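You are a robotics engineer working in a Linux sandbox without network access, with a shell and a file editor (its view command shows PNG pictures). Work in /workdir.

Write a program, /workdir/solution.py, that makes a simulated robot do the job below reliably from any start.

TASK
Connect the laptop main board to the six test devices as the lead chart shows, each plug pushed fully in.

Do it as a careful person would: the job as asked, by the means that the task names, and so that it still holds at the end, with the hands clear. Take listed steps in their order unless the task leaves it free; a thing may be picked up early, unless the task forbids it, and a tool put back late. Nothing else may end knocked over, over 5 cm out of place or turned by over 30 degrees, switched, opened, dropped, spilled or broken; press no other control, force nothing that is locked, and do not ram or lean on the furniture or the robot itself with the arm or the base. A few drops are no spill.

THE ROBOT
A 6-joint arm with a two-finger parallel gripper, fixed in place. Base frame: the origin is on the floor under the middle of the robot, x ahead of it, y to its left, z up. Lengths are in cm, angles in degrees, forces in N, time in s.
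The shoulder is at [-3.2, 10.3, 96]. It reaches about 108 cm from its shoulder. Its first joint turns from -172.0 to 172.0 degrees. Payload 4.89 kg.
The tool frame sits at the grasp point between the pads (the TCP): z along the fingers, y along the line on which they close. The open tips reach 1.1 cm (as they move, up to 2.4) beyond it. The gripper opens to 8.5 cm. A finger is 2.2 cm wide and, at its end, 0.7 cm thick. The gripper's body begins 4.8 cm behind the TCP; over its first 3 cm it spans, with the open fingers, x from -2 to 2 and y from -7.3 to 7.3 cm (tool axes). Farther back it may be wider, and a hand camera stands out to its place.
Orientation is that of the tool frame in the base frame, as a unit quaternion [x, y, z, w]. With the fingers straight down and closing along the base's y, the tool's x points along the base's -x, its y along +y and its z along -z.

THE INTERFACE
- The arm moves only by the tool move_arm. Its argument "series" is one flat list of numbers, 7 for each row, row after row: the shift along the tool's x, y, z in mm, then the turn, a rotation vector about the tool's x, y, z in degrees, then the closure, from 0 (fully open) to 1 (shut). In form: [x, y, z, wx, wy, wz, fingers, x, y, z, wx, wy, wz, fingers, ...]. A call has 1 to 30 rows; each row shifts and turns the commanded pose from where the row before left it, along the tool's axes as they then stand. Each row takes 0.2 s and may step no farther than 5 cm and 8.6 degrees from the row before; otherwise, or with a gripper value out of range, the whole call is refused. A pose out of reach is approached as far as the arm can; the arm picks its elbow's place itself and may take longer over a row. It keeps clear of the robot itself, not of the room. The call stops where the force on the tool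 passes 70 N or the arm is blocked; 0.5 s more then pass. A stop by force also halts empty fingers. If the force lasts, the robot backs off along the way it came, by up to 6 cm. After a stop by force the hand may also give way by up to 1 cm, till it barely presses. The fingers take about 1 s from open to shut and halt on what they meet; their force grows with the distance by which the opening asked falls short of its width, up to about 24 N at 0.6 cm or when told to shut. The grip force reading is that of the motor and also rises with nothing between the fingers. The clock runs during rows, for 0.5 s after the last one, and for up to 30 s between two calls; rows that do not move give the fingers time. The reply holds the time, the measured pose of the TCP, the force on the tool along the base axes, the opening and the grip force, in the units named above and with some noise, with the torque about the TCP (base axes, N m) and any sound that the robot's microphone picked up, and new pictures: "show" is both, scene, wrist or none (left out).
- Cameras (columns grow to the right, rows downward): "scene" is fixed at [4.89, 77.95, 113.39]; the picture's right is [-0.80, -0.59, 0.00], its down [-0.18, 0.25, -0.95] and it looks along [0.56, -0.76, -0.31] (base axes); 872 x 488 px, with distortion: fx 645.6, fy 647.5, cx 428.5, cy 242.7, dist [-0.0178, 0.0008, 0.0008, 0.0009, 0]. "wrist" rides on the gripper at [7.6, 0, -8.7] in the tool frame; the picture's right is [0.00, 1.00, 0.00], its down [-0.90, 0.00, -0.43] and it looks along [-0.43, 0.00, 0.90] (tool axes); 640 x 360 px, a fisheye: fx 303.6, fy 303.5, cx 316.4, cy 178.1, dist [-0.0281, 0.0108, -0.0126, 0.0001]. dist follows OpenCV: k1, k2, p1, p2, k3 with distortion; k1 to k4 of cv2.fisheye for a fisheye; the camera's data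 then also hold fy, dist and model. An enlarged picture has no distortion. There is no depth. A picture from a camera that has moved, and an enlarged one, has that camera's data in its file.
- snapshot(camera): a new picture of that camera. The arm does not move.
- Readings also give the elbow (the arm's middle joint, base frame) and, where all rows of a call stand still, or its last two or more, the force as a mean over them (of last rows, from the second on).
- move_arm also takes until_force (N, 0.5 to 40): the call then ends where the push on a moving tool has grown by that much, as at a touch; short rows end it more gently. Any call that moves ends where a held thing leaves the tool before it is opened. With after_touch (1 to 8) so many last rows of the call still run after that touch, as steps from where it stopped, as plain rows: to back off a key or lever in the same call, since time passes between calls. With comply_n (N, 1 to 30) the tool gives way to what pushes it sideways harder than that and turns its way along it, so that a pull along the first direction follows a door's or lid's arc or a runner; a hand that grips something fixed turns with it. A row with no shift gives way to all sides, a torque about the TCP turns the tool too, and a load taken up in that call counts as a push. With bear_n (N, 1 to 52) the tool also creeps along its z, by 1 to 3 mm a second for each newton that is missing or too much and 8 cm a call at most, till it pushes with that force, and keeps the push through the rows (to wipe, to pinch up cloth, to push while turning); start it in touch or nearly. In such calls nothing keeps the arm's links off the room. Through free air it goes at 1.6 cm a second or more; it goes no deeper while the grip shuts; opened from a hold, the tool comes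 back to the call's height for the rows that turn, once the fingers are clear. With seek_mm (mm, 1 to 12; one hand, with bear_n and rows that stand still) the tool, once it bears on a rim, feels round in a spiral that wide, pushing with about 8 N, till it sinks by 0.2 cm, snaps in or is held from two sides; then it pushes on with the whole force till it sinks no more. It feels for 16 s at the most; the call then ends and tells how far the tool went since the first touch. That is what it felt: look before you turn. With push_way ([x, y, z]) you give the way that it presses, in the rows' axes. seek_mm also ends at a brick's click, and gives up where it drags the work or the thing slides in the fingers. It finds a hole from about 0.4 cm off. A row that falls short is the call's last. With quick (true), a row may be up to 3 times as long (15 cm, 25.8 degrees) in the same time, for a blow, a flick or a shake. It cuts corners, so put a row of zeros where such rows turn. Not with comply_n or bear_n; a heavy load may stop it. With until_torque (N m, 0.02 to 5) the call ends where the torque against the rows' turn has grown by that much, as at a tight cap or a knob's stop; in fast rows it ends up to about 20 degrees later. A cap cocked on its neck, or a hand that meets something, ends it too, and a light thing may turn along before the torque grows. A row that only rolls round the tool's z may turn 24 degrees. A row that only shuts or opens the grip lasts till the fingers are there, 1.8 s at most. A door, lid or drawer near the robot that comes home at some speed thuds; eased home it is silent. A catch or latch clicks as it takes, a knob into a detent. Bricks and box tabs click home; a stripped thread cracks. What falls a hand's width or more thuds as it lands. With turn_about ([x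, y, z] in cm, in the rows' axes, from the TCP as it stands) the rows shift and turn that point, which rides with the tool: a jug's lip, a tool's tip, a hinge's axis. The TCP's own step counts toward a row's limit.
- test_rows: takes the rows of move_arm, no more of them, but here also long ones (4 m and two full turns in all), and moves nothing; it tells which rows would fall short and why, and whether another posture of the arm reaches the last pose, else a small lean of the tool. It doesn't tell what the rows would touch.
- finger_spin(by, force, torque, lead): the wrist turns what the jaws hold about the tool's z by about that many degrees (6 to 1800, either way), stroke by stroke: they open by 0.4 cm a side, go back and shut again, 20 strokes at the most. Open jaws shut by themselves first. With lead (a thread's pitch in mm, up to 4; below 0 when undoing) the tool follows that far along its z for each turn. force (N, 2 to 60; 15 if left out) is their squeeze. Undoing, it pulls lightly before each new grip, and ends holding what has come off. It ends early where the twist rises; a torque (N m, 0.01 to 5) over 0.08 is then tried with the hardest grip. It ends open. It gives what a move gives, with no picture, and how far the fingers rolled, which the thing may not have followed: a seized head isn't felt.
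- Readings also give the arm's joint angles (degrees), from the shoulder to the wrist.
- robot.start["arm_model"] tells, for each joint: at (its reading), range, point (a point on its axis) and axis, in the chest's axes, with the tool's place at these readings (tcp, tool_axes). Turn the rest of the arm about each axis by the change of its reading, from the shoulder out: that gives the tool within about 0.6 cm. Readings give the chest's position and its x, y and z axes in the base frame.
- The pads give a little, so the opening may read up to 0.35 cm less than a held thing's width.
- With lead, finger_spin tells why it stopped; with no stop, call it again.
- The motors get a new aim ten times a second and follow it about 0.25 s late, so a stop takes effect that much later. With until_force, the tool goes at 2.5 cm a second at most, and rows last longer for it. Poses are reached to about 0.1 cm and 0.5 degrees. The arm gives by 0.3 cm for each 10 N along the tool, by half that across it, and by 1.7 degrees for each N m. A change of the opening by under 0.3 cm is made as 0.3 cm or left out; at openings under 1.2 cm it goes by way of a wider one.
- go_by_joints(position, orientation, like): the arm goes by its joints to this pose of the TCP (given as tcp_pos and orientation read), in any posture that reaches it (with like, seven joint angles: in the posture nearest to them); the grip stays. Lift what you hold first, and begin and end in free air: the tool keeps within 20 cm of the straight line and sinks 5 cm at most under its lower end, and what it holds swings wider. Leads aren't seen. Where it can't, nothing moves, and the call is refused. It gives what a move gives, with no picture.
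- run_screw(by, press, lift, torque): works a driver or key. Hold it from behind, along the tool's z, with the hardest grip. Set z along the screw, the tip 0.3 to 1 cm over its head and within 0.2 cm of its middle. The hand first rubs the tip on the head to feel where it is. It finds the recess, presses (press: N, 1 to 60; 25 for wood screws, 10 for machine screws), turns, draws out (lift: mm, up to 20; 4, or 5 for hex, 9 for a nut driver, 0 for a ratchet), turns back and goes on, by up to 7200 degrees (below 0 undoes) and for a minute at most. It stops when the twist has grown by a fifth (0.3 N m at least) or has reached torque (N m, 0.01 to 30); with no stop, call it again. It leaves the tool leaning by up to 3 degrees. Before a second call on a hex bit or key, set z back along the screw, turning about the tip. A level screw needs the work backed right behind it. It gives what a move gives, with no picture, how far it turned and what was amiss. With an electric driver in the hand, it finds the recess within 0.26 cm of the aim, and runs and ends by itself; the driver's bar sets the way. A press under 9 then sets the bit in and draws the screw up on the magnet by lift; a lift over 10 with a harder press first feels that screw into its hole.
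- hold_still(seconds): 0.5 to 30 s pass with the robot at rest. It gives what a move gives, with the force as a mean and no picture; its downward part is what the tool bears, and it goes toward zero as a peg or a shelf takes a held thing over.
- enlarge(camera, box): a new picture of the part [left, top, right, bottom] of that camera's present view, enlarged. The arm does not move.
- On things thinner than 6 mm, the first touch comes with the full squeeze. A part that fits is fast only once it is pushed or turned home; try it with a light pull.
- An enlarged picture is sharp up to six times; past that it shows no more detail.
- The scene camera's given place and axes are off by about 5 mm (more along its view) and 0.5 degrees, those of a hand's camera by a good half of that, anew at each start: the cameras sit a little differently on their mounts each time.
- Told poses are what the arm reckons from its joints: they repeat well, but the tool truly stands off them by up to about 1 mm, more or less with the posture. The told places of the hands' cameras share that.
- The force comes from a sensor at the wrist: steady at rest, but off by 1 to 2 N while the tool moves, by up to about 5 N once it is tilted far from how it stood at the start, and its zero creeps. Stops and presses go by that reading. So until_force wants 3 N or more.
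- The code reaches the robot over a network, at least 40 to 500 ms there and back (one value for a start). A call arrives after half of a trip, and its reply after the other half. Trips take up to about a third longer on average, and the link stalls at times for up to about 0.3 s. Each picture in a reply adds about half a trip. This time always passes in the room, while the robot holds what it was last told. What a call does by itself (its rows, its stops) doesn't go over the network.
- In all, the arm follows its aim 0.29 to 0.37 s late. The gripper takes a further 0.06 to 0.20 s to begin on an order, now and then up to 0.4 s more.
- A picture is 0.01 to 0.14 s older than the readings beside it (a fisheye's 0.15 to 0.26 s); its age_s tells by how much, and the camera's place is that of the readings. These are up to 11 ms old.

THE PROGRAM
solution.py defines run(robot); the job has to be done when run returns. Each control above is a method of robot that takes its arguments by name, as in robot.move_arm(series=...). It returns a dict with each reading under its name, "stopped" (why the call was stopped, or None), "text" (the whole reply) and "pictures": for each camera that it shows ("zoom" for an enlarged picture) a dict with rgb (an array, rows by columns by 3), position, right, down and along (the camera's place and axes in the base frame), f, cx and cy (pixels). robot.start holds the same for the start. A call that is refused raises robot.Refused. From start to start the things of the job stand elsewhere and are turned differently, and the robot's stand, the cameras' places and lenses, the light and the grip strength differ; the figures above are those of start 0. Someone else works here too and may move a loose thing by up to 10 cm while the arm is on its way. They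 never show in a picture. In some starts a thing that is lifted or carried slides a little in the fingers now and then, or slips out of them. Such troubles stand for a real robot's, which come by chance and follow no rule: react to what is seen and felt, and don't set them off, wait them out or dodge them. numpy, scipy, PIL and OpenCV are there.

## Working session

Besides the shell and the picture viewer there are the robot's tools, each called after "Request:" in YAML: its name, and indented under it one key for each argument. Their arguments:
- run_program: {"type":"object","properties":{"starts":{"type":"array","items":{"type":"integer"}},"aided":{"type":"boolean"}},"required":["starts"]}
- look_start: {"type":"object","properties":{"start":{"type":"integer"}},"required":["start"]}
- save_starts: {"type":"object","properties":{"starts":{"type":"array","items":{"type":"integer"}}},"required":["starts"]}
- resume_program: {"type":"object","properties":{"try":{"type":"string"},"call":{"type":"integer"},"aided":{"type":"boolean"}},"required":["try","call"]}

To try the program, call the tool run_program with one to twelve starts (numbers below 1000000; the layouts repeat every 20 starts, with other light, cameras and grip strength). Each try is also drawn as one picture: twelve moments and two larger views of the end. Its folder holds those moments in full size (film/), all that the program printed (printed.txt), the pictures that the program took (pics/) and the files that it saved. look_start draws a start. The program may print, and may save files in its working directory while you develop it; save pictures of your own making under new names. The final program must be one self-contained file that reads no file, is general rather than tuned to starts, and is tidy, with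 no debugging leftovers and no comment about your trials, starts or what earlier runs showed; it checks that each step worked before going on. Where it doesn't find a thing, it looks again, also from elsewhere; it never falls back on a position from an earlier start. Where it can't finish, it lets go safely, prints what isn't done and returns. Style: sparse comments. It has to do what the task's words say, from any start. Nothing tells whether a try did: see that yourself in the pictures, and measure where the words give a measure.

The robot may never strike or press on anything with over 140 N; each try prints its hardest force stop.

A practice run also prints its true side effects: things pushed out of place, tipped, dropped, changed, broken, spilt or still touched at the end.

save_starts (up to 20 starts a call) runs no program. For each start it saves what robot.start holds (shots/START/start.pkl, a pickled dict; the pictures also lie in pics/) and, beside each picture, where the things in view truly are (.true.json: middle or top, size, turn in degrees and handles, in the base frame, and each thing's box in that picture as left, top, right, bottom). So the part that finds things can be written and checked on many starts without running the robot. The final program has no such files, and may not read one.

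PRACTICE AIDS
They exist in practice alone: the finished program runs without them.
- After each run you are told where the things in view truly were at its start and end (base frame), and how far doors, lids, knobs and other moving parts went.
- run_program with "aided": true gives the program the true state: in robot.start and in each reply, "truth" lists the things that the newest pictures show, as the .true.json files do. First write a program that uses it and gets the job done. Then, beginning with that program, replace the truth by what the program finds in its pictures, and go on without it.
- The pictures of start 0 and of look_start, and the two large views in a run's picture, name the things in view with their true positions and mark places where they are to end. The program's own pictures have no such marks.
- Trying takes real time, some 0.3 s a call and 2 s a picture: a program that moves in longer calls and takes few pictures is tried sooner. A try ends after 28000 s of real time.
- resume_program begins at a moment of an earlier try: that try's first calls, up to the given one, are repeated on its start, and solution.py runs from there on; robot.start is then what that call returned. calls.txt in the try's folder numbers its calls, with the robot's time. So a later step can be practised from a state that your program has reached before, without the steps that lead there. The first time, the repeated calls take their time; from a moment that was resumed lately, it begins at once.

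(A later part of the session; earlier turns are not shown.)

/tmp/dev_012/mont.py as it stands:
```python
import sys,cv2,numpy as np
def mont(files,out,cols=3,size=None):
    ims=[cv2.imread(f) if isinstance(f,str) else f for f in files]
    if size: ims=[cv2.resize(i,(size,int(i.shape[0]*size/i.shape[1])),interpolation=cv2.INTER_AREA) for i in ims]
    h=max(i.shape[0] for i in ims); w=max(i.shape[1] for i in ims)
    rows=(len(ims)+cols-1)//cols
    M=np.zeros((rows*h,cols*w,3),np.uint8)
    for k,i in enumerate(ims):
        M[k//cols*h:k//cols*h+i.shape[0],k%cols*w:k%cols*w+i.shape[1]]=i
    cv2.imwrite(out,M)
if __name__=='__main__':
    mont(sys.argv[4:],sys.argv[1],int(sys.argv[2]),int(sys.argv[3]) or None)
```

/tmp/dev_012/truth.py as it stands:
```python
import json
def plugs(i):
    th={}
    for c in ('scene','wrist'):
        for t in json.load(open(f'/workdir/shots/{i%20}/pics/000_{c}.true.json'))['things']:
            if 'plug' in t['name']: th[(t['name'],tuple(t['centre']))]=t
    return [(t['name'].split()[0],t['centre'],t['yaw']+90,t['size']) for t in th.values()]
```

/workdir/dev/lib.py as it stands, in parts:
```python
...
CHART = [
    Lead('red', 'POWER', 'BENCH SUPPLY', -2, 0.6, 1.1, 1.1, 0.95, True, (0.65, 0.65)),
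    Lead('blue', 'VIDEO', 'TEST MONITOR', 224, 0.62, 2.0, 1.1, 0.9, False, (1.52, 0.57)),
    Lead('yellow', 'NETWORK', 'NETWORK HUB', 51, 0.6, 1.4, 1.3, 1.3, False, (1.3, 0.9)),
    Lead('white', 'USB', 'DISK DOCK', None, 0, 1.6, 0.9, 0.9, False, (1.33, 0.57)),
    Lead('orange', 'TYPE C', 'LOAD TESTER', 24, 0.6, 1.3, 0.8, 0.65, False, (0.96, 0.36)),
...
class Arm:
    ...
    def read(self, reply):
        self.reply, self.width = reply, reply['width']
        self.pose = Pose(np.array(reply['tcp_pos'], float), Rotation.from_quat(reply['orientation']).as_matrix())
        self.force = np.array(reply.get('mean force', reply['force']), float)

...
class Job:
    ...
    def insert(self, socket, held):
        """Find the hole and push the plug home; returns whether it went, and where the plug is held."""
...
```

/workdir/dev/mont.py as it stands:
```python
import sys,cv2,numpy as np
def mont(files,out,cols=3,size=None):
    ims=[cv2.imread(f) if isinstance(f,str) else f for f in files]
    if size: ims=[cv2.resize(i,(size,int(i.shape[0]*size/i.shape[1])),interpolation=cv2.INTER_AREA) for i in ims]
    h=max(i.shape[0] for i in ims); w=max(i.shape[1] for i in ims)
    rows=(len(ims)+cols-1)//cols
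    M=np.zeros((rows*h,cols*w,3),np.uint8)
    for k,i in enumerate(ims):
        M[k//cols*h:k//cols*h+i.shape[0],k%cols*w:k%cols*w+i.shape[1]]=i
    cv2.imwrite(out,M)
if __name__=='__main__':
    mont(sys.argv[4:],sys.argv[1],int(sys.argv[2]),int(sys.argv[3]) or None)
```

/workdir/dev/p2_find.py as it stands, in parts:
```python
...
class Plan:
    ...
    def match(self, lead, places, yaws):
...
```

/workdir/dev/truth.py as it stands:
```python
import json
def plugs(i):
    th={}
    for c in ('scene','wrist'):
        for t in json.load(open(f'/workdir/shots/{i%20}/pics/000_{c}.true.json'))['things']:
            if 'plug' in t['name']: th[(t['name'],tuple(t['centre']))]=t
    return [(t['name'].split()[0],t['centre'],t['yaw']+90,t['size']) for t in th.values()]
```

```bash
cd /workdir && cat > dev/events.py <<'E'
import sys,re,glob
import numpy as np
num=lambda l:[float(x) for x in re.findall(r'-?\d+\.?\d*',re.sub(r'd\d+_\w+','',l))]
for d in sys.argv[1:]:
    L=open(d+'/log.txt').read().splitlines()
    print('##',d, *[l[:34] for l in L if l.startswith('mount')], 'socket looks',sum(l.startswith('socket') for l in L))
    blocks=[];cur=None;offers={}
    for l in L:
        if 'offer' in l:
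            m=re.match(r'\s*offer (.*?) \[',l); offers[m.group(1)]=l
        if l.startswith('====='): cur=[l,offers.get(' '.join(l.split()[1:-3]),'')]; blocks.append(cur)
        elif cur is not None and 'offer' not in l: cur.append(l)
    for b in blocks:
        ev=[]
        hands=[l for l in b if 'in hand' in l]; grips=[l for l in b if 'at grip' in l]
        rnd='red' in b[0] or 'green' in b[0]
        if len(hands)!=1: ev.append(f'{len(hands)} pushes')
        for l in b:
            if l.startswith('inspect'):
                n=num(l); o=num(b[1].split('[',1)[1]) if b[1] else n
                if len(n)<13 or np.hypot(n[6]-o[0],n[7]-o[1])>0.7 or n[12]<0.7 or abs(n[10])>5 or abs(n[11])>5 or n[8]>75: ev.append(l[:110]+' offer '+str(o[:2]))
            if 'room' in l and num(l)[0]>0.1: ev.append(l[:36])
            if 'in hand' in l or 'at grip' in l:
                n=num(l)
                if (rnd and (abs(n[0]*0.66+n[2]*0.75)>0.16)) or (not rnd and (np.linalg.norm(n[:3])>0.25 or abs(n[4])>3.5 or n[6]<0.8)): ev.append(l.strip())
            if any(k in l for k in ('STOP','lost','put down','touch moved','cable')): ev.append(l.strip()[:100])
            if 'snagged' in l and num(l)[0]>0.03: ev.append(l.strip())
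            if l.startswith('check'):
                n=num(l)
                if n[0]>0.12 or n[-1]<0.6: ev.append(l.strip())
            if 'approach' in l and not re.search(r'\(13, np.float64\(-?0.0\)',l): ev.append(l.strip())
            if '  down' in l and (abs(num(l)[2])>0.15 or np.linalg.norm(num(l)[3:6])>3.5): ev.append(l.strip())
            if '  grip' in l and np.linalg.norm(num(l)[2:5])>4: ev.append(l.strip())
        p=[num(l) for l in b if 'push' in l]
        if p:
            m=np.abs(np.array([q[3:6] for q in p])).max(0)
            if m[0]>24 or max(m[1:])>6: ev.append(f'forces {m}')
        if ev: print(b[0][6:]); [print('     ',e) for e in ev]
E
python3 dev/events.py runs/016_start*
```

```text
## runs/016_start21 mount [-0.21  0.13  0.68] 0.70 [13 socket looks 12
POWER red t 55.50
      in hand [-0.47 -0.02  0.02][ 0.  17.5 -0. ] 1.00 d020_hand
BENCH SUPPLY red t 396.90
      2 pushes
      in hand [-0.28 -0.02 -0.05][-0.   6.9 -0. ] 0.55 d068_hand
      touch moved it 0.15
      in hand [-0.52 -0.01 -0.02][-0.  19.7  0. ] 1.00 d069_hand
## runs/016_start22 mount [-0.22  0.08  0.28] 0.83 [14 socket looks 12
POWER red t 100.90
      at grip [-0.33 -0.08  0.01][ 0.  12.9 -0. ] 0.86 d027_grip
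      in hand [-0.41 -0.01 -0.01][ 0. 17. -0.] 1.00 d028_hand
BENCH SUPPLY red t 407.70
      at grip [-0.25 -0.07 -0.08][-0.  10.3  0. ] 0.86 d075_grip
DISK DOCK white t 513.80
      snagged? 0.04
TEST SPEAKER green t 617.20
      0 pushes
      approach (20, np.float64(-20.0))
      down [-0.04  0.01 -0.03] [-0.2 -3.8  1.8] 3.45
      put down [ 67.02 -10.47  74.42][-0.1 -0.   0. ]
      STOP stopped in row 2: the force on the tool changed by as much as was asked; the commanded pose now
## runs/016_start23 mount [-0.05 -0.05  0.37] 0.77 [13 socket looks 12
POWER red t 90.70
      at grip [-0.44 -0.02  0.03][-0.  24.7  0. ] 1.00 d027_grip
TYPE C orange t 135.20
        room [ 0.12 -0.45  0.5   0.25] [0.
BENCH SUPPLY red t 332.20
      at grip [-0.43  0.02 -0.03][-0.  15.8  0. ] 1.00 d067_grip
TEST MONITOR blue t 378.50
      at grip [ 0.22 -0.03 -0.2 ][-0.   2.8  0. ] 1.00 d075_grip
DISK DOCK white t 474.60
      snagged? 0.07
      snagged? 0.05
## runs/016_start24 mount [-0.04 -0.01  0.18] 0.63 [12 mount [-0.02  0.01  0.15] 0.64 [12 mount [-0.02  0.01  0.19] 0.68 [12 socket looks 12
POWER red t 53.40
      at grip [-0.29 -0.08 -0.09][-0.  11.4  0. ] 0.86 d021_grip
      in hand [-0.46  0.   -0.05][-0.  16.7  0. ] 1.00 d022_hand
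TYPE C orange t 150.10
      in hand [ 0.2  -0.02 -0.26][ 0.2  1.7 -0.3] 1.00 d038_hand
BENCH SUPPLY red t 352.00
      2 pushes
      at grip [-0.32 -0.05 -0.05][ 0.  10.5 -0. ] 0.75 d069_grip
DISK DOCK white t 463.20
      at grip [ 0.18  0.   -0.21][ 0.3  3.1 -0.3] 1.00 d086_grip
      snagged? 0.04
## runs/016_start26 mount [-0.13  0.09  0.46] 0.73 [13 socket looks 12
POWER red t 285.70
      at grip [-0.42 -0.04 -0.  ][ 0.  15.9 -0. ] 1.00 d051_grip
      in hand [-0.42 -0.04 -0.01][ 0.  17.  -0.1] 1.00 d052_hand
BENCH SUPPLY red t 521.40
      2 pushes
      inspect [79.87 33.08 74.47][ 0.1 -0.   0. ] -> [79.54 33.02 74.76][-0.2 -0.7 -0. ] 0.58 d081_look d082_look offer [79.82, 32.93]
      at grip [-0.47 -0.04 -0.08][-0.  19.   0.1] 1.00 d083_grip
      in hand [-0.53 -0.03 -0.03][-0.  19.7  0. ] 1.00 d084_hand
      touch moved it 0.18
      in hand [-0.32 -0.02 -0.01][-0.  7.  0.] 1.00 d085_hand
## runs/016_start27 mount [-0.13  0.28  0.59] 0.81 [12 socket looks 12
POWER red t 51.10
      in hand [-0.45  0.01  0.02][-0.  17.4  0. ] 1.00 d020_hand
BENCH SUPPLY red t 373.40
      2 pushes
      at grip [-0.28 -0.1  -0.03][ 0.   9.5 -0. ] 0.75 d067_grip
      touch moved it 0.13
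      in hand [-0.32 -0.03 -0.03][ 0.  16.7 -0. ] 0.47 d069_hand
TEST SPEAKER green t 600.00
      2 pushes
NETWORK HUB yellow t 676.80
      2 pushes
      touch moved it -0.85
      in hand [ 0.71 -0.   -0.71][ 0.  -2.3 -0. ] 1.00 d111_hand
## runs/016_start28 mount [ 0.24  0.07 -0.01] 0.82 [13 socket looks 12
TYPE C orange t 286.60
        room [0.14 0.   0.25 0.5 ] [0.16 0
BENCH SUPPLY red t 407.40
      3 pushes
      in hand [-0.24  0.04 -0.07][ 0.   8.7 -0. ] 0.39 d068_hand
NETWORK HUB yellow t 723.30
      2 pushes
      touch moved it -0.93
      in hand [ 0.79  0.04 -0.73][ 0.  -2.3 -0.1] 0.94 d111_hand
## runs/016_start30 mount [-0.13 -0.1  -0.33] 0.70 [16 socket looks 12
POWER red t 45.10
      at grip [-0.3  -0.06 -0.06][ 0.  12.2 -0. ] 0.86 d019_grip
AUDIO green t 185.20
      3 pushes
      forces [22.04  0.95  6.2 ]
BENCH SUPPLY red t 356.50
      2 pushes
      touch moved it 0.19
      in hand [-0.39 -0.01 -0.01][-0.  16.1  0. ] 1.00 d071_hand
## runs/016_start31 mount [ 0.08 -0.14 -0.63] 0.74 [11 socket looks 12
POWER red t 90.20
      in hand [-0.28  0.02  0.  ][ 0. 13. -0.] 0.47 d028_hand
USB white t 176.00
      at grip [-0.04 -0.03  0.04][-0.1  0.3  0.1] 0.69 d043_grip
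AUDIO green t 224.40
      snagged? 0.04
BENCH SUPPLY red t 315.60
      3 pushes
      at grip [-0.28 -0.04 -0.07][-0.  11.8  0. ] 0.88 d067_grip
      in hand [-0.29 -0.   -0.02][-0.   8.5 -0. ] 0.67 d068_hand
      in hand [-0.36 -0.   -0.02][-0.  13.8  0. ] 0.78 d069_hand
      forces [20.07  2.88  6.24]
## runs/016_start32 mount [-0.08 -0.02 -0.17] 0.70 [11 socket looks 12
AUDIO green t 246.50
      snagged? 0.04
POWER red t 303.90
      at grip [-0.37  0.03  0.01][ 0.  14.4 -0. ] 1.00 d059_grip
      in hand [-0.32  0.05  0.  ][-0.  16.4  0. ] 1.00 d060_hand
TEST MONITOR blue t 352.60
      at grip [ 0.2  -0.   -0.18][-0.3  2.3  0.3] 1.00 d067_grip
      in hand [ 0.13  0.   -0.13][-0.1  3.7  0.1] 1.00 d068_hand
BENCH SUPPLY red t 408.70
      in hand [-0.39 -0.01 -0.  ][ 0.  16.1 -0. ] 1.00 d076_hand
NETWORK HUB yellow t 613.90
      in hand [ 0.22  0.04 -0.15][-0.2  2.5  0.3] 1.00 d108_hand
## runs/016_start34 mount [-0.18 -0.11  0.35] 0.70 [12 socket looks 12
AUDIO green t 97.00
      snagged? 0.04
TYPE C orange t 151.70
      0 pushes
      STOP stopped in row 9: the held thing left the tool; the commanded pose is now the measured one [57.
POWER red t 179.70
      at grip [-0.36 -0.03 -0.02][-0.  16.7  0. ] 1.00 d041_grip
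VIDEO blue t 227.50
      at grip [ 0.19 -0.   -0.18][-0.2  2.4  0.2] 1.00 d049_grip
      in hand [ 0.19 -0.02 -0.18][-0.2  2.5  0.2] 1.00 d050_hand
USB white t 281.90
      0 pushes
        room [0.26 0.   0.25 0.5 ] [0.29 0
      down [ 0.01 -0.09  0.27] [-0.5 -0.3  5.8] 2.59
      grip 1.61 29.90 [1.03 2.12 6.49]
      at grip [ 0.14  0.06 -0.04][ 0.   0.5 -0.1] 0.37 d057_grip
      STOP stopped in row 15: the held thing left the tool; the commanded pose is now the measured one [65
BENCH SUPPLY red t 557.50
      inspect [64.81 34.68 74.49][12. -0.  0.] -> [64.67 34.65 74.56][14.1  1.4 -0. ] 0.69 d101_look d102_look offer [64.66, 34.68]
      at grip [-0.32  0.   -0.02][-0.  14.4  0. ] 0.78 d103_grip
      in hand [-0.36 -0.02 -0.  ][-0.  16.9  0. ] 0.88 d104_hand
## runs/016_start38 mount [ 0.16  0.25 -0.18] 0.80 [13 socket looks 12
BENCH SUPPLY red t 379.90
      2 pushes
      touch moved it 0.11
      in hand [-0.32 -0.04 -0.05][-0.  17.8  0. ] 0.47 d069_hand
NETWORK HUB yellow t 502.40
      at grip [ 0.16 -0.03 -0.2 ][-0.1  3.1  0.1] 1.00 d084_grip
```

```bash
cd /workdir && blk(){ awk -v pat="===== $2" '/=====/{on=index($0,pat)} on && !/offer|_plan|snagged/{print} on && /^check/{exit}' runs/$1/log.txt | cut -c1-150; }; for s in 21 24 28 31; do blk 016_start$s "BENCH"; grep "^socket red" runs/016_start$s/log.txt | tail -1; done; blk 016_start27 "NETWORK HUB"; blk 016_start30 AUDIO
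```

```text
===== BENCH SUPPLY red t 396.90
  approach (13, np.float64(-0.0))
inspect [69.08 26.82 74.52][55.9 -0.   0. ] -> [69.   26.68 74.7 ][55.6  1.1  0. ] 0.77 d065_look d066_look
  room [0.  0.  0.5 0.5] [0. 0. 0. 0. 0. 0. 0. 0.]
  down [ 0.06 -0.03  0.03] [0.6 0.3 0.4] 2.09
  grip 1.13 26.30 [0.31 0.04 0.44]
  at grip [-0.13 -0.09 -0.08][-0.   3.2  0. ] 0.67 d067_grip
  in hand [-0.28 -0.02 -0.05][-0.   6.9 -0. ] 0.55 d068_hand
    push [-0.03  0.01] 1.10 [-8.34 -0.42  2.3 ] False 1.07
    push [-0.03  0.02] 1.09 [-16.69  -0.93   4.11] False 1.07
    push [-0.02  0.04] 1.08 [-23.88  -2.48   4.91] False 1.07
    relaxed [-0.08  0.42  0.36] 0.97
  touch moved it 0.15
  in hand [-0.52 -0.01 -0.02][-0.  19.7  0. ] 1.00 d069_hand
    push [0.01 0.11] 0.81 [-3.42  0.17  2.65] False 1.07
    push [-0.    0.11] 0.61 [-6.89 -0.39  3.92] False 1.07
    push [0.02 0.11] 0.47 [-12.83  -0.62   5.24] False 1.07
    push [0.01 0.12] 0.17 [-10.73  -0.09   3.26] True 1.07
    push [0.03 0.1 ] 0.02 [-13.7   -0.62   4.27] True 1.07
    push [0.02 0.11] 0.01 [-17.55  -0.99   2.91] True 1.07
    relaxed [-1.11 -0.42 -0.58] 0.02
check BENCH SUPPLY 0.02 [-0.02  0.   -0.  ][ 0.1  0.2 -0. ] 0.89 d070_check
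socket red [79.1  24.15 77.55][-0.1  0.   0. ] 1.00 d011_socket
===== BENCH SUPPLY red t 352.00
  approach (13, np.float64(-0.0))
inspect [66.38 36.06 74.47][39.9 -0.   0. ] -> [66.3 36.  74.6][41.1  2.  -0. ] 0.74 d067_look d068_look
  room [0.  0.  0.5 0.5] [0. 0. 0. 0. 0. 0. 0. 0.]
  down [-0.06  0.06 -0.01] [-1.  -0.1  1.4] 2.08
  grip 1.09 28.60 [-1.36 -0.1   1.64]
  at grip [-0.32 -0.05 -0.05][ 0.  10.5 -0. ] 0.75 d069_grip
  in hand [-0.16 -0.01  0.08][ 0.  -2.5 -0. ] 0.50 d070_hand
    push [-0.    0.01] 1.05 [-7.7   0.69  2.68] False 1.09
    push [0.   0.03] 1.04 [-19.5   -1.89   4.39] False 1.09
    relaxed [-1.08  0.3  -0.17] 0.89
  in hand [-0.03 -0.07 -0.12][-0.   1.5 -0. ] 0.88 d071_hand
    push [-0.02  0.01] 0.97 [-5.85 -0.92  2.01] False 1.09
    push [0.02 0.1 ] 0.66 [-8.42 -0.66  3.83] False 1.09
    push [0.02 0.11] 0.56 [-13.07  -0.4    2.06] False 1.09
    push [0.02 0.13] 0.19 [-8.91 -0.97  1.95] True 1.09
    push [0.04 0.12] 0.09 [-14.71  -1.26   3.26] True 1.09
    push [0.03 0.13] 0.09 [-18.62  -2.45   2.25] True 1.09
    relaxed [-0.82  0.05 -0.85] 0.10
check BENCH SUPPLY 0.05 [-0.05 -0.05 -0.01][0.  0.1 0. ] 0.88 d072_check
socket red [74.13 34.11 77.48][ 0.   0.  -0.2] 1.00 d013_socket
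===== BENCH SUPPLY red t 407.40
  approach (13, np.float64(-0.0))
inspect [82.83 25.68 74.52][30. -0.  0.] -> [82.74 25.63 74.66][30.1  2.  -0. ] 0.77 d065_look d066_look
  room [0.  0.  0.5 0.5] [0. 0. 0. 0. 0. 0. 0. 0.]
  down [ 0.01 -0.01  0.06] [ 0.  -0.6  1.2] 2.21
  grip 1.07 28.80 [-0.04 -0.53  1.14]
  at grip [ 0.02  0.05 -0.14][-0.   1.2  0. ] 0.89 d067_grip
  in hand [-0.24  0.04 -0.07][ 0.   8.7 -0. ] 0.39 d068_hand
    push [-0.02  0.05] 1.00 [-7.48 -0.38  2.24] False 1.07
    push [-0.01  0.07] 1.00 [-18.39  -1.64   4.38] False 1.07
    relaxed [-0.89  0.22  1.22] 1.02
  in hand [-0.16  0.01  0.01][ 0. -2.  0.] 0.44 d069_hand
    push [-0.01  0.02] 0.98 [-7.89 -0.84  2.28] False 1.07
    push [0.   0.04] 0.96 [-17.55  -1.74   4.56] False 1.07
    relaxed [-0.55  1.67  1.15] 0.91
  in hand [ 0.03 -0.   -0.11][ 0.   0.5 -0. ] 0.86 d070_hand
    push [-0.    0.19] 0.85 [-3.7  -0.24  0.58] False 1.07
    push [0.04 0.19] 0.65 [-7.64 -1.26  1.66] False 1.07
    push [0.03 0.22] 0.51 [-13.51  -2.74   3.01] False 1.07
    push [0.05 0.2 ] 0.20 [-9.22 -1.55  2.57] True 1.07
    push [0.02 0.22] 0.08 [-16.94  -1.95   1.21] True 1.07
    relaxed [-0.91  0.56 -0.32] 0.08
check BENCH SUPPLY -0.06 [ 0.06  0.   -0.01][-0.2  0.2  0. ] 0.88 d071_check
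socket red [89.06 24.19 77.52][ 0.  0. -0.] 1.00 d011_socket
===== BENCH SUPPLY red t 315.60
  approach (13, np.float64(-0.0))
inspect [70.53 26.88 74.52][46. -0.  0.] -> [70.44 26.81 74.68][47.   1.9 -0. ] 0.80 d065_look d066_look
  room [0.  0.  0.5 0.5] [0. 0. 0. 0. 0. 0. 0. 0.]
  down [-0.03  0.07 -0.03] [-0.7 -0.2 -0.3] 2.00
  grip 1.12 25.70 [-0.64 -0.42  0.4 ]
  at grip [-0.28 -0.04 -0.07][-0.  11.8  0. ] 0.88 d067_grip
  in hand [-0.29 -0.   -0.02][-0.   8.5 -0. ] 0.67 d068_hand
    push [0.01 0.02] 1.05 [-10.88  -0.36   2.82] False 1.12
    push [0.01 0.03] 1.05 [-19.78  -1.72   4.3 ] False 1.12
    relaxed [-0.05 -0.15  0.29] 1.09
  in hand [-0.36 -0.   -0.02][-0.  13.8  0. ] 0.78 d069_hand
    push [-0.03  0.08] 0.99 [-8.22 -1.01  3.06] False 1.12
    push [-0.03  0.13] 0.97 [-19.31  -1.47   6.24] False 1.12
    relaxed [-0.85  0.97  1.48] 0.87
  in hand [-0.14  0.02  0.04][0.  0.6 0. ] 0.50 d070_hand
    push [-0.05  0.19] 0.92 [-3.58 -2.49  0.82] False 1.12
    push [-0.07  0.19] 0.68 [-9.02 -2.15  3.13] False 1.12
    push [-0.08  0.24] 0.53 [-13.78  -2.88   2.76] False 1.12
    push [-0.08  0.21] 0.23 [-9.92 -2.39  1.48] True 1.12
    push [-0.1   0.23] 0.14 [-15.16  -1.39   2.21] True 1.08
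    push [-0.09  0.24] 0.14 [-20.07  -2.06   2.93] True 1.08
    relaxed [-1.68 -0.73  0.07] 0.14
check BENCH SUPPLY -0.10 [ 0.1  -0.07 -0.01][-0.   0.2  0. ] 0.99 d071_check
socket red [79.07 24.28 77.51][-0.   0.   0.1] 1.00 d011_socket
===== NETWORK HUB yellow t 676.80
  approach (13, np.float64(-0.0))
inspect [64.85 41.82 74.57][ 0.1 -0.   0. ] -> [64.74 41.87 74.59][-0.1 -1.8 -0.8] 0.99 d107_look d108_look
  room [0.  0.  0.5 0.5] [0. 0. 0. 0. 0. 0. 0. 0.]
  down [-0.01  0.07  0.02] [ 0.4 -0.4 -0.8] 2.37
  grip 1.40 42.80 [ 0.23 -0.52 -0.63]
  at grip [ 0.06  0.   -0.04][-0.1  1.2  0.1] 1.00 d109_grip
  in hand [ 0.15  0.   -0.08][0. 3. 0.] 1.00 d110_hand
    push [ 0.04 -0.02] 1.08 [-0.24 -0.05  0.21] False 1.40
    push [ 0.03 -0.03] 0.89 [-3.16 -0.37  0.72] False 1.40
    push [-0.   -0.04] 0.59 [-3.41  0.24  0.94] False 1.40
    push [0.01 0.01] 0.45 [-9.98 -0.82  1.72] False 1.40
    push [0.03 0.  ] 0.34 [-15.26  -1.39   2.32] False 1.40
    push [0.04 0.  ] 0.29 [-18.    -2.93   3.09] False 1.40
    relaxed [-1.03  0.24 -0.17] 0.29
  touch moved it -0.85
  in hand [ 0.71 -0.   -0.71][ 0.  -2.3 -0. ] 1.00 d111_hand
    push [0.04 0.  ] 1.14 [-1.45  0.08  0.87] False 1.40
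    push [0.02 0.02] 0.94 [-4.98 -0.03  1.36] False 1.40
    push [0.03 0.01] 0.65 [-6.86 -0.51  1.14] False 1.40
    push [0.03 0.02] 0.47 [-13.46  -2.81   2.11] False 1.40
    push [0.03 0.02] 0.21 [-14.62  -1.39   2.14] False 1.40
    push [0.03 0.05] 0.04 [-8.83 -0.74  0.04] True 1.40
    push [0.02 0.05] 0.03 [-15.86  -1.72   2.51] True 1.40
    push [0.03 0.06] 0.02 [-22.07  -3.43   1.49] True 1.40
    relaxed [-0.8   0.14 -1.02] 0.03
check NETWORK HUB -0.03 [ 0.03  0.02 -0.02][-0.   0.1 -0. ] 0.96 d112_check
===== AUDIO green t 185.20
  approach (13, np.float64(-0.0))
inspect [79.57 -2.79 74.41][ 0.1 -0.   0. ] -> [79.42 -2.8  74.58][-0.9 -0.2 -0. ] 1.00 d041_look d042_look
  room [0.  0.  0.5 0.5] [0. 0. 0. 0. 0. 0. 0. 0.]
  down [ 0.04 -0.05  0.03] [-0.2  0.   0. ] 1.89
  grip 0.88 31.40 [-0.15  0.14  0.6 ]
  at grip [ 0.05  0.   -0.05][ 0.  -3.1 -0. ] 1.00 d043_grip
  in hand [-0.1   0.01 -0.05][-0.   2.8  0. ] 0.62 d044_hand
    push [-0.01  0.06] 1.45 [-7.43  0.28  2.4 ] False 0.88
    push [-0.01  0.08] 1.44 [-19.84   0.26   6.2 ] False 0.88
    relaxed [-0.5  -0.6   0.57] 1.32
  in hand [-0.12  0.03 -0.03][-0.   4.3  0. ] 1.00 d045_hand
    push [0.01 0.09] 1.43 [-8.05  0.02  2.03] False 0.88
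    push [0.01 0.11] 1.43 [-19.46   0.17   5.54] False 0.88
    relaxed [-0.44  0.43  0.35] 1.38
  in hand [-0.17  0.01 -0.05][-0.   5.4 -0. ] 1.00 d046_hand
    push [-0.03  0.14] 1.25 [-1.64 -0.2  -0.9 ] False 0.88
    push [-0.02  0.15] 0.87 [-3.26 -0.43 -0.6 ] False 0.88
    push [-0.02  0.17] 0.73 [-7.6  -0.95  0.14] False 0.88
    push [-0.02  0.17] 0.58 [-14.27  -0.76   1.35] False 0.88
    push [-0.02  0.17] 0.28 [-10.67  -0.5    0.2 ] True 0.88
    push [-0.03  0.15] 0.16 [-12.62  -0.24   0.94] True 0.88
    push [-0.03  0.17] 0.16 [-22.04  -0.76   2.29] True 0.88
    relaxed [-0.96  0.73 -0.85] 0.16
check AUDIO -0.01 [ 0.01 -0.02  0.01][-0.  -0.1  0. ] 0.93 d047_check
```

```bash
cd /workdir && cat > /tmp/t3.py <<'E'
import sys,re,glob,collections
import numpy as np
sys.path.insert(0,'/workdir/dev')
from lib import CHART
np.set_printoptions(precision=2,suppress=True,linewidth=200)
num=lambda l:[float(x) for x in re.findall(r'-?\d+\.?\d*',re.sub(r'd\d+_\w+','',l))]
res=collections.defaultdict(list)
for d in sorted(glob.glob(sys.argv[1])):
    L=open(d+'/log.txt').read().splitlines()
    b=num([l for l in L if l.startswith('board')][-1])
    so={}
    for l in L:
        if l.startswith('socket') and num(l)[6]>0.8:
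            lead=next(c for c in CHART if c.colour==l.split()[1]); n=num(l)
            so[lead.port if abs(n[1]-b[1])<11 else lead.device]=n
    med=np.median([n[2] for n in so.values()])
    blocks=[];cur=None
    for l in L:
        if l.startswith('====='): cur=[l]; blocks.append(cur)
        elif cur is not None: cur.append(l)
    for k in blocks:
        name=' '.join(k[0].split()[1:-3]); lead=next(c for c in CHART if c.colour==k[0].split()[-3])
        p=[l for l in k if 'push' in l and 'True' in l]
        if not p or any('touch moved' in l for l in k): continue
        h=[num(l) for l in k if 'in hand' in l]
        upd=(not lead.round) and any(n[6]>0.8 and (np.linalg.norm(n[:3])>0.15 or np.linalg.norm(n[3:6])>2) for n in h)
        q=num(p[-1]); ins=num([l for l in k if l.startswith('inspect')][0])
        zp=ins[8]; y,z=q[0],q[1]
        if upd: z-=h[-1][2]
        z+=q[5]/60; y+=q[4]/60
        flat=lead.height/2
        res[name].append([y,z,z-zp+b[2]+flat,z+so[name][2]-med,z-zp+b[2]+flat+so[name][2]-med,zp-b[2]-flat,so[name][2]-med,ins[10],q[2],upd*h[-1][2]])
print('y, z as is, plug on bench, common height, both | plug rise, socket rise, pitch, gap, handupdate')
for k in sorted(res): r=np.array(res[k]); print(f'{k:13s}',len(r),r.mean(0),r.std(0))
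r=np.concatenate([np.array(v) for v in res.values()]); print(r.mean(0),r.std(0))
E
python3 /tmp/t3.py 'runs/016_start*'
```

```text
y, z as is, plug on bench, common height, both | plug rise, socket rise, pitch, gap, handupdate
AUDIO         12 [ 0.01  0.07  0.04  0.08  0.04  0.03  0.01 -0.35  0.01  0.  ] [0.04 0.08 0.05 0.08 0.05 0.06 0.01 0.85 0.06 0.  ]
BENCH SUPPLY  7 [-0.02  0.22  0.09  0.19  0.06  0.13 -0.04  1.43  0.1   0.  ] [0.05 0.04 0.04 0.04 0.03 0.04 0.02 0.62 0.03 0.  ]
DISK DOCK     12 [ 0.02  0.04 -0.    0.08  0.04  0.04  0.04 -0.52 -0.07 -0.01] [0.02 0.04 0.03 0.04 0.03 0.03 0.01 0.39 0.05 0.05]
LOAD TESTER   12 [ 0.01  0.08  0.07  0.05  0.04  0.02 -0.03 -1.32 -0.03 -0.06] [0.03 0.05 0.03 0.05 0.04 0.03 0.02 0.36 0.06 0.06]
NETWORK       12 [ 0.01  0.04  0.05  0.03  0.04 -0.01 -0.01 -1.02 -0.05 -0.  ] [0.02 0.05 0.03 0.05 0.03 0.05 0.01 0.8  0.04 0.05]
NETWORK HUB   10 [-0.01  0.07  0.07  0.06  0.05  0.01 -0.02 -1.11 -0.07 -0.07] [0.03 0.06 0.03 0.07 0.03 0.05 0.02 0.49 0.05 0.07]
POWER         12 [-0.01  0.18  0.05  0.19  0.06  0.13  0.01  0.23  0.08  0.  ] [0.02 0.02 0.03 0.02 0.03 0.03 0.01 0.63 0.03 0.  ]
TEST MONITOR  12 [-0.    0.03  0.02  0.05  0.04  0.01  0.02 -0.68 -0.05 -0.01] [0.03 0.04 0.04 0.03 0.04 0.04 0.02 0.57 0.04 0.04]
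TEST SPEAKER  12 [ 0.03  0.13  0.04  0.16  0.07  0.09  0.03  0.3  -0.01  0.  ] [0.02 0.07 0.06 0.06 0.05 0.05 0.01 0.29 0.03 0.  ]
TYPE C        12 [ 0.01  0.04  0.02  0.04  0.03  0.01  0.   -1.29 -0.06 -0.03] [0.02 0.07 0.03 0.07 0.02 0.07 0.01 0.56 0.06 0.09]
USB           12 [-0.01  0.07  0.05  0.08  0.06  0.03  0.01 -0.51 -0.05 -0.02] [0.01 0.04 0.03 0.04 0.04 0.03 0.02 0.48 0.07 0.04]
VIDEO         12 [ 0.01  0.09  0.07  0.08  0.06  0.02 -0.01 -0.88 -0.03 -0.03] [0.02 0.08 0.05 0.07 0.04 0.04 0.01 0.48 0.04 0.06]
[ 0.01  0.08  0.05  0.09  0.05  0.04  0.   -0.54 -0.02 -0.02] [0.03 0.08 0.04 0.08 0.04 0.06 0.03 0.89 0.07 0.05]
```

```bash
cd /workdir && awk '/=====/{on=(index($0,"TYPE C")||index($0,"USB"))} on && !/offer|push|relaxed/{print}' runs/016_start34/log.txt | cut -c1-200 | head -50; grep -e "at grip" -e "in hand" runs/016_start34/log.txt
```

```text
===== TYPE C orange t 151.70
  approach (13, np.float64(-0.0))
inspect [58.65 12.38 74.34][ 2. -0.  0.] -> [58.41 12.35 74.26][ 3.  -0.7 -0.1] 0.84 d033_look d034_look
  room [0.  0.  0.5 0.5] [0. 0. 0. 0. 0. 0. 0. 0.]
  down [ 0.01  0.03 -0.02] [-0.9 -0.3  1.9] 2.27
  grip 1.29 30.00 [-0.04 -0.73  1.51]
  at grip [ 0.01 -0.04  0.01][-0.2  0.8  0.2] 1.00 d035_grip
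  snagged? 0.00
STOP stopped in row 9: the held thing left the tool; the commanded pose is now the measured one [57.91 12.13 81.79] [-0.3 -0.5  0.2]
d036_plan d037_plan d038_plan
===== USB white t 281.90
  approach (13, np.float64(0.0))
inspect [59.25 15.68 74.39][-4. -0.  0.] -> [58.96 15.77 74.4 ][-4.9 -1.4  3.2] 0.89 d055_look d056_look
  room [0.26 0.   0.25 0.5 ] [0.29 0.   0.23 0.   0.41 0.   0.34 0.  ]
  down [ 0.01 -0.09  0.27] [-0.5 -0.3  5.8] 2.59
  grip 1.61 29.90 [1.03 2.12 6.49]
  at grip [ 0.14  0.06 -0.04][ 0.   0.5 -0.1] 0.37 d057_grip
  snagged? 0.00
STOP stopped in row 15: the held thing left the tool; the commanded pose is now the measured one [65.25 15.24 81.12] [ 0.1 -0.6  0.4]
d058_plan d059_plan d060_plan
===== USB white t 312.00
  approach (13, np.float64(-0.0))
inspect [63.9  15.33 74.39][ 4. -0.  0.] -> [63.71 15.33 74.41][ 2.6 -0.3 -0.2] 0.90 d061_look d062_look
  room [0.  0.  0.5 0.5] [0. 0. 0. 0. 0. 0. 0. 0.]
  down [ 0.   -0.01  0.01] [-0.1 -0.2  0.6] 2.59
  grip 1.61 29.60 [-0.17 -0.1   0.6 ]
  at grip [ 0.15 -0.01 -0.07][-0.2  0.9  0.3] 1.00 d063_grip
  snagged? 0.00
  in hand [ 0.18 -0.01 -0.13][-0.2  1.4  0.3] 1.00 d064_hand
  snagged? 0.03
check USB -0.07 [ 0.07  0.05 -0.02][-0.1 -1.   0. ] 0.96 d065_check
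d066_plan d067_plan d068_plan
===== TYPE C orange t 364.10
  approach (13, np.float64(-0.0))
inspect [56.45 12.43 74.34][-0. -0.  0.] -> [56.61 12.48 74.17][ 0.8 -0.1 -0.4] 1.00 d069_look d070_look
  room [0.03 0.   0.25 0.5 ] [0.04 0.   0.   0.   0.11 0.   0.02 0.  ]
  down [ 0.02 -0.04  0.07] [ 0.3 -0.2  0.6] 2.27
  grip 1.33 29.70 [ 0.19 -0.13  0.65]
  at grip [-0.02 -0.01  0.12][-0.2 -0.2  0.1] 1.00 d071_grip
  snagged? 0.00
  in hand [-0.01  0.02  0.09][-0.2  2.2  0.2] 1.00 d072_hand
  snagged? 0.00
check TYPE C -0.06 [ 0.06  0.04 -0.02][ 0.  -0.3  0. ] 0.90 d073_check
d074_plan d075_plan d076_plan
  at grip [ 0.12 -0.03  0.05][-0.   2.2 -0. ] 1.00 d019_grip
  in hand [0.07 0.   0.15][-0.   0.8  0. ] 1.00 d020_hand
  at grip [-0.01  0.03  0.05][ 0.   1.8 -0. ] 1.00 d027_grip
  in hand [-0.07  0.02  0.09][0.  6.2 0. ] 1.00 d028_hand
  at grip [ 0.01 -0.04  0.01][-0.2  0.8  0.2] 1.00 d035_grip
  at grip [-0.36 -0.03 -0.02][-0.  16.7  0. ] 1.00 d041_grip
  in hand [-0.12  0.01  0.07][ 0. -3.  0.] 0.47 d042_hand
  at grip [ 0.19 -0.   -0.18][-0.2  2.4  0.2] 1.00 d049_grip
  in hand [ 0.19 -0.02 -0.18][-0.2  2.5  0.2] 1.00 d050_hand
  at grip [ 0.14  0.06 -0.04][ 0.   0.5 -0.1] 0.37 d057_grip
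  at grip [ 0.15 -0.01 -0.07][-0.2  0.9  0.3] 1.00 d063_grip
  in hand [ 0.18 -0.01 -0.13][-0.2  1.4  0.3] 1.00 d064_hand
  at grip [-0.02 -0.01  0.12][-0.2 -0.2  0.1] 1.00 d071_grip
  in hand [-0.01  0.02  0.09][-0.2  2.2  0.2] 1.00 d072_hand
  at grip [ 0.01 -0.01  0.05][-0.4  0.1  0.6] 1.00 d079_grip
  in hand [0.07 0.   0.03][-0.4  0.2  0.6] 1.00 d080_hand
  at grip [ 0.09 -0.03  0.01][-0.1  0.8  0.1] 1.00 d087_grip
  in hand [ 0.08 -0.01  0.03][-0.1  0.8  0. ] 1.00 d088_hand
  at grip [ 0.   -0.01 -0.02][-0.2  0.4  0.2] 1.00 d095_grip
  in hand [-0.02  0.01  0.03][-0.1  0.1  0.2] 0.99 d096_hand
  at grip [-0.32  0.   -0.02][-0.  14.4  0. ] 0.78 d103_grip
  in hand [-0.36 -0.02 -0.  ][-0.  16.9  0. ] 0.88 d104_hand
  at grip [ 0.1   0.04 -0.11][-0.2  1.4  0.2] 0.97 d111_grip
  in hand [ 0.13  0.   -0.11][-0.2  1.9  0.3] 1.00 d112_hand
  at grip [-0.13 -0.01 -0.04][-0.   4.4  0. ] 0.86 d119_grip
  in hand [-0.09 -0.03 -0.04][-0.   2.3 -0. ] 1.00 d120_hand
```

```bash
cd /workdir && cat > dev/jumps.py <<'E'
import sys,re
import numpy as np
sys.path.insert(0,'/workdir/dev')
from truth import plugs
num=lambda l:[float(x) for x in re.findall(r'-?\d+\.?\d*',re.sub(r'd\d+_\w+','',l))]
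for d in sys.argv[1:]:
    last={};prev='start'
    T=plugs(int(d.split('start')[-1])%20)
    for l in open(d+'/log.txt'):
        if l.startswith('====='): prev=l[6:].strip()
        if 'offer' in l:
            name=re.match(r'\s*offer (.*?) \[',l).group(1); n=np.array(num(l.split('[',1)[1])[:4])
            if name in last:
                if np.linalg.norm(n[:2]-last[name][:2])>2.5: print(d[-10:],name,last[name],n,'after',prev)
            elif name not in('AUDIO','TEST SPEAKER') and min(np.linalg.norm(n[:2]-np.array(t[1][:2])) for t in T)>1: print(d[-10:],name,'first seen',n,'after',prev)
            last[name]=n
E
python3 dev/jumps.py runs/016_start*; ls runs/016_start34; cat runs/016_start34/printed.txt | head
```

```text
16_start21 TEST SPEAKER [ 68.23 -10.23  74.52 -52.1 ] [ 70.13 -13.18  74.52 -54.1 ] after TYPE C orange t 224.20
16_start22 TEST SPEAKER [68.78 -2.42 74.52  1.9 ] [71.77 -4.88 74.52 33.9 ] after AUDIO green t 250.30
16_start22 TEST SPEAKER [71.67 -4.88 74.52 33.9 ] [ 67.46 -11.22  74.52 -28.1 ] after TEST SPEAKER green t 617.20
16_start23 TEST SPEAKER [62.3  -9.12 74.5   6.1 ] [ 66.75 -12.81  74.5  -39.9 ] after AUDIO green t 185.70
16_start27 TEST SPEAKER [61.12 -4.78 74.47  6.1 ] [ 69.48 -10.52  74.47 -15.9 ] after AUDIO green t 321.20
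16_start30 BENCH SUPPLY [ 72.42  28.8   74.51 -21.9 ] [75.52 31.46 74.51 46.1 ] after POWER red t 45.10
16_start30 TEST SPEAKER [ 79.58 -10.89  74.51  -1.9 ] [ 78.03  -8.04  74.51 -35.9 ] after AUDIO green t 185.20
16_start31 TEST SPEAKER [ 66.25  -9.27  74.52 -20.  ] [ 69.44 -13.47  74.52 -58.  ] after AUDIO green t 224.40
16_start34 TEST SPEAKER [ 59.45   1.83  74.49 -40.  ] [ 63.59  -2.37  74.49 -34.  ] after AUDIO green t 97.00
16_start34 BENCH SUPPLY [61.96 32.23 74.49 16.  ] [64.61 34.68 74.49 12.  ] after POWER red t 179.70
16_start34 USB [59.05 15.73 74.49 -4.  ] [63.7  15.28 74.49  2.  ] after USB white t 281.90
16_start38 TEST SPEAKER [ 76.92 -11.11  74.5   -6.1 ] [ 79.71 -12.96  74.5  -54.1 ] after AUDIO green t 323.30
calls.txt
d001_mount.jpg
d001_mount.pkl
d002_socket.jpg
d002_socket.pkl
d003_socket.jpg
d003_socket.pkl
d004_socket.jpg
d004_socket.pkl
d005_socket.jpg
d005_socket.pkl
d006_socket.jpg
d006_socket.pkl
d007_socket.jpg
d007_socket.pkl
d008_socket.jpg
d008_socket.pkl
d009_socket.jpg
d009_socket.pkl
d010_socket.jpg
d010_socket.pkl
d011_socket.jpg
d011_socket.pkl
d012_socket.jpg
d012_socket.pkl
d013_socket.jpg
d013_socket.pkl
d014_plan.jpg
d014_plan.pkl
d015_plan.jpg
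d015_plan.pkl
d016_plan.jpg
d016_plan.pkl
d017_look.jpg
d017_look.pkl
d018_look.jpg
d018_look.pkl
d019_grip.jpg
d019_grip.pkl
d020_hand.jpg
d020_hand.pkl
d021_check.jpg
d021_check.pkl
d022_plan.jpg
d022_plan.pkl
d023_plan.jpg
d023_plan.pkl
d024_plan.jpg
d024_plan.pkl
d025_look.jpg
d025_look.pkl
d026_look.jpg
d026_look.pkl
d027_grip.jpg
d027_grip.pkl
d028_hand.jpg
d028_hand.pkl
d029_check.jpg
d029_check.pkl
d030_plan.jpg
d030_plan.pkl
d031_plan.jpg
d031_plan.pkl
d032_plan.jpg
d032_plan.pkl
d033_look.jpg
d033_look.pkl
d034_look.jpg
d034_look.pkl
d035_grip.jpg
d035_grip.pkl
d036_plan.jpg
d036_plan.pkl
d037_plan.jpg
d037_plan.pkl
d038_plan.jpg
d038_plan.pkl
d039_look.jpg
d039_look.pkl
d040_look.jpg
d040_look.pkl
d041_grip.jpg
d041_grip.pkl
d042_hand.jpg
d042_hand.pkl
d043_check.jpg
d043_check.pkl
d044_plan.jpg
d044_plan.pkl
d045_plan.jpg
d045_plan.pkl
d046_plan.jpg
d046_plan.pkl
d047_look.jpg
d047_look.pkl
d048_look.jpg
d048_look.pkl
d049_grip.jpg
d049_grip.pkl
d050_hand.jpg
d050_hand.pkl
d051_check.jpg
d051_check.pkl
d052_plan.jpg
d052_plan.pkl
d053_plan.jpg
d053_plan.pkl
d054_plan.jpg
d054_plan.pkl
d055_look.jpg
d055_look.pkl
d056_look.jpg
d056_look.pkl
d057_grip.jpg
d057_grip.pkl
d058_plan.jpg
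d058_plan.pkl
d059_plan.jpg
d059_plan.pkl
d060_plan.jpg
d060_plan.pkl
d061_look.jpg
d061_look.pkl
d062_look.jpg
d062_look.pkl
d063_grip.jpg
d063_grip.pkl
d064_hand.jpg
d064_hand.pkl
d065_check.jpg
d065_check.pkl
d066_plan.jpg
d066_plan.pkl
d067_plan.jpg
d067_plan.pkl
d068_plan.jpg
d068_plan.pkl
d069_look.jpg
d069_look.pkl
d070_look.jpg
d070_look.pkl
d071_grip.jpg
d071_grip.pkl
d072_hand.jpg
d072_hand.pkl
d073_check.jpg
d073_check.pkl
d074_plan.jpg
d074_plan.pkl
d075_plan.jpg
d075_plan.pkl
d076_plan.jpg
d076_plan.pkl
d077_look.jpg
d077_look.pkl
d078_look.jpg
d078_look.pkl
d079_grip.jpg
d079_grip.pkl
d080_hand.jpg
d080_hand.pkl
d081_check.jpg
d081_check.pkl
d082_plan.jpg
d082_plan.pkl
d083_plan.jpg
d083_plan.pkl
d084_plan.jpg
d084_plan.pkl
d085_look.jpg
d085_look.pkl
d086_look.jpg
d086_look.pkl
d087_grip.jpg
d087_grip.pkl
d088_hand.jpg
d088_hand.pkl
d089_check.jpg
d089_check.pkl
d090_plan.jpg
d090_plan.pkl
d091_plan.jpg
d091_plan.pkl
d092_plan.jpg
d092_plan.pkl
d093_look.jpg
d093_look.pkl
d094_look.jpg
d094_look.pkl
d095_grip.jpg
d095_grip.pkl
d096_hand.jpg
d096_hand.pkl
d097_check.jpg
d097_check.pkl
d098_plan.jpg
d098_plan.pkl
d099_plan.jpg
d099_plan.pkl
d100_plan.jpg
d100_plan.pkl
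d101_look.jpg
d101_look.pkl
d102_look.jpg
d102_look.pkl
d103_grip.jpg
d103_grip.pkl
d104_hand.jpg
d104_hand.pkl
d105_check.jpg
d105_check.pkl
d106_plan.jpg
d106_plan.pkl
d107_plan.jpg
d107_plan.pkl
d108_plan.jpg
d108_plan.pkl
d109_look.jpg
d109_look.pkl
d110_look.jpg
d110_look.pkl
d111_grip.jpg
d111_grip.pkl
d112_hand.jpg
d112_hand.pkl
d113_check.jpg
d113_check.pkl
d114_plan.jpg
d114_plan.pkl
d115_plan.jpg
d115_plan.pkl
d116_plan.jpg
d116_plan.pkl
d117_look.jpg
d117_look.pkl
d118_look.jpg
d118_look.pkl
d119_grip.jpg
d119_grip.pkl
d120_hand.jpg
d120_hand.pkl
d121_check.jpg
d121_check.pkl
d122_check.jpg
d122_check.pkl
d123_check.jpg
d123_check.pkl
d124_check.jpg
d124_check.pkl
d125_check.jpg
d125_check.pkl
d126_check.jpg
d126_check.pkl
d127_check.jpg
d127_check.pkl
d128_check.jpg
d128_check.pkl
d129_check.jpg
d129_check.pkl
d130_check.jpg
d130_check.pkl
d131_check.jpg
d131_check.pkl
d132_check.jpg
d132_check.pkl
d133_check.jpg
d133_check.pkl
film
film.png
log.txt
pics
printed.txt
solution.py
tries [1, 1, 1, 2, 2, 1, 1, 1, 1, 1, 1, 1]
All twelve plugs are in.
```

```bash
cd /workdir && python3 dev/mont.py v/a.png 3 530 runs/016_start34/d053_plan.jpg runs/016_start34/d056_look.jpg runs/016_start34/d057_grip.jpg runs/016_start31/d043_grip.jpg runs/016_start22/$(ls runs/016_start22 | grep look.jpg | tail -3 | head -1) runs/016_start31/d066_look.jpg
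```

```text
(no output)
```

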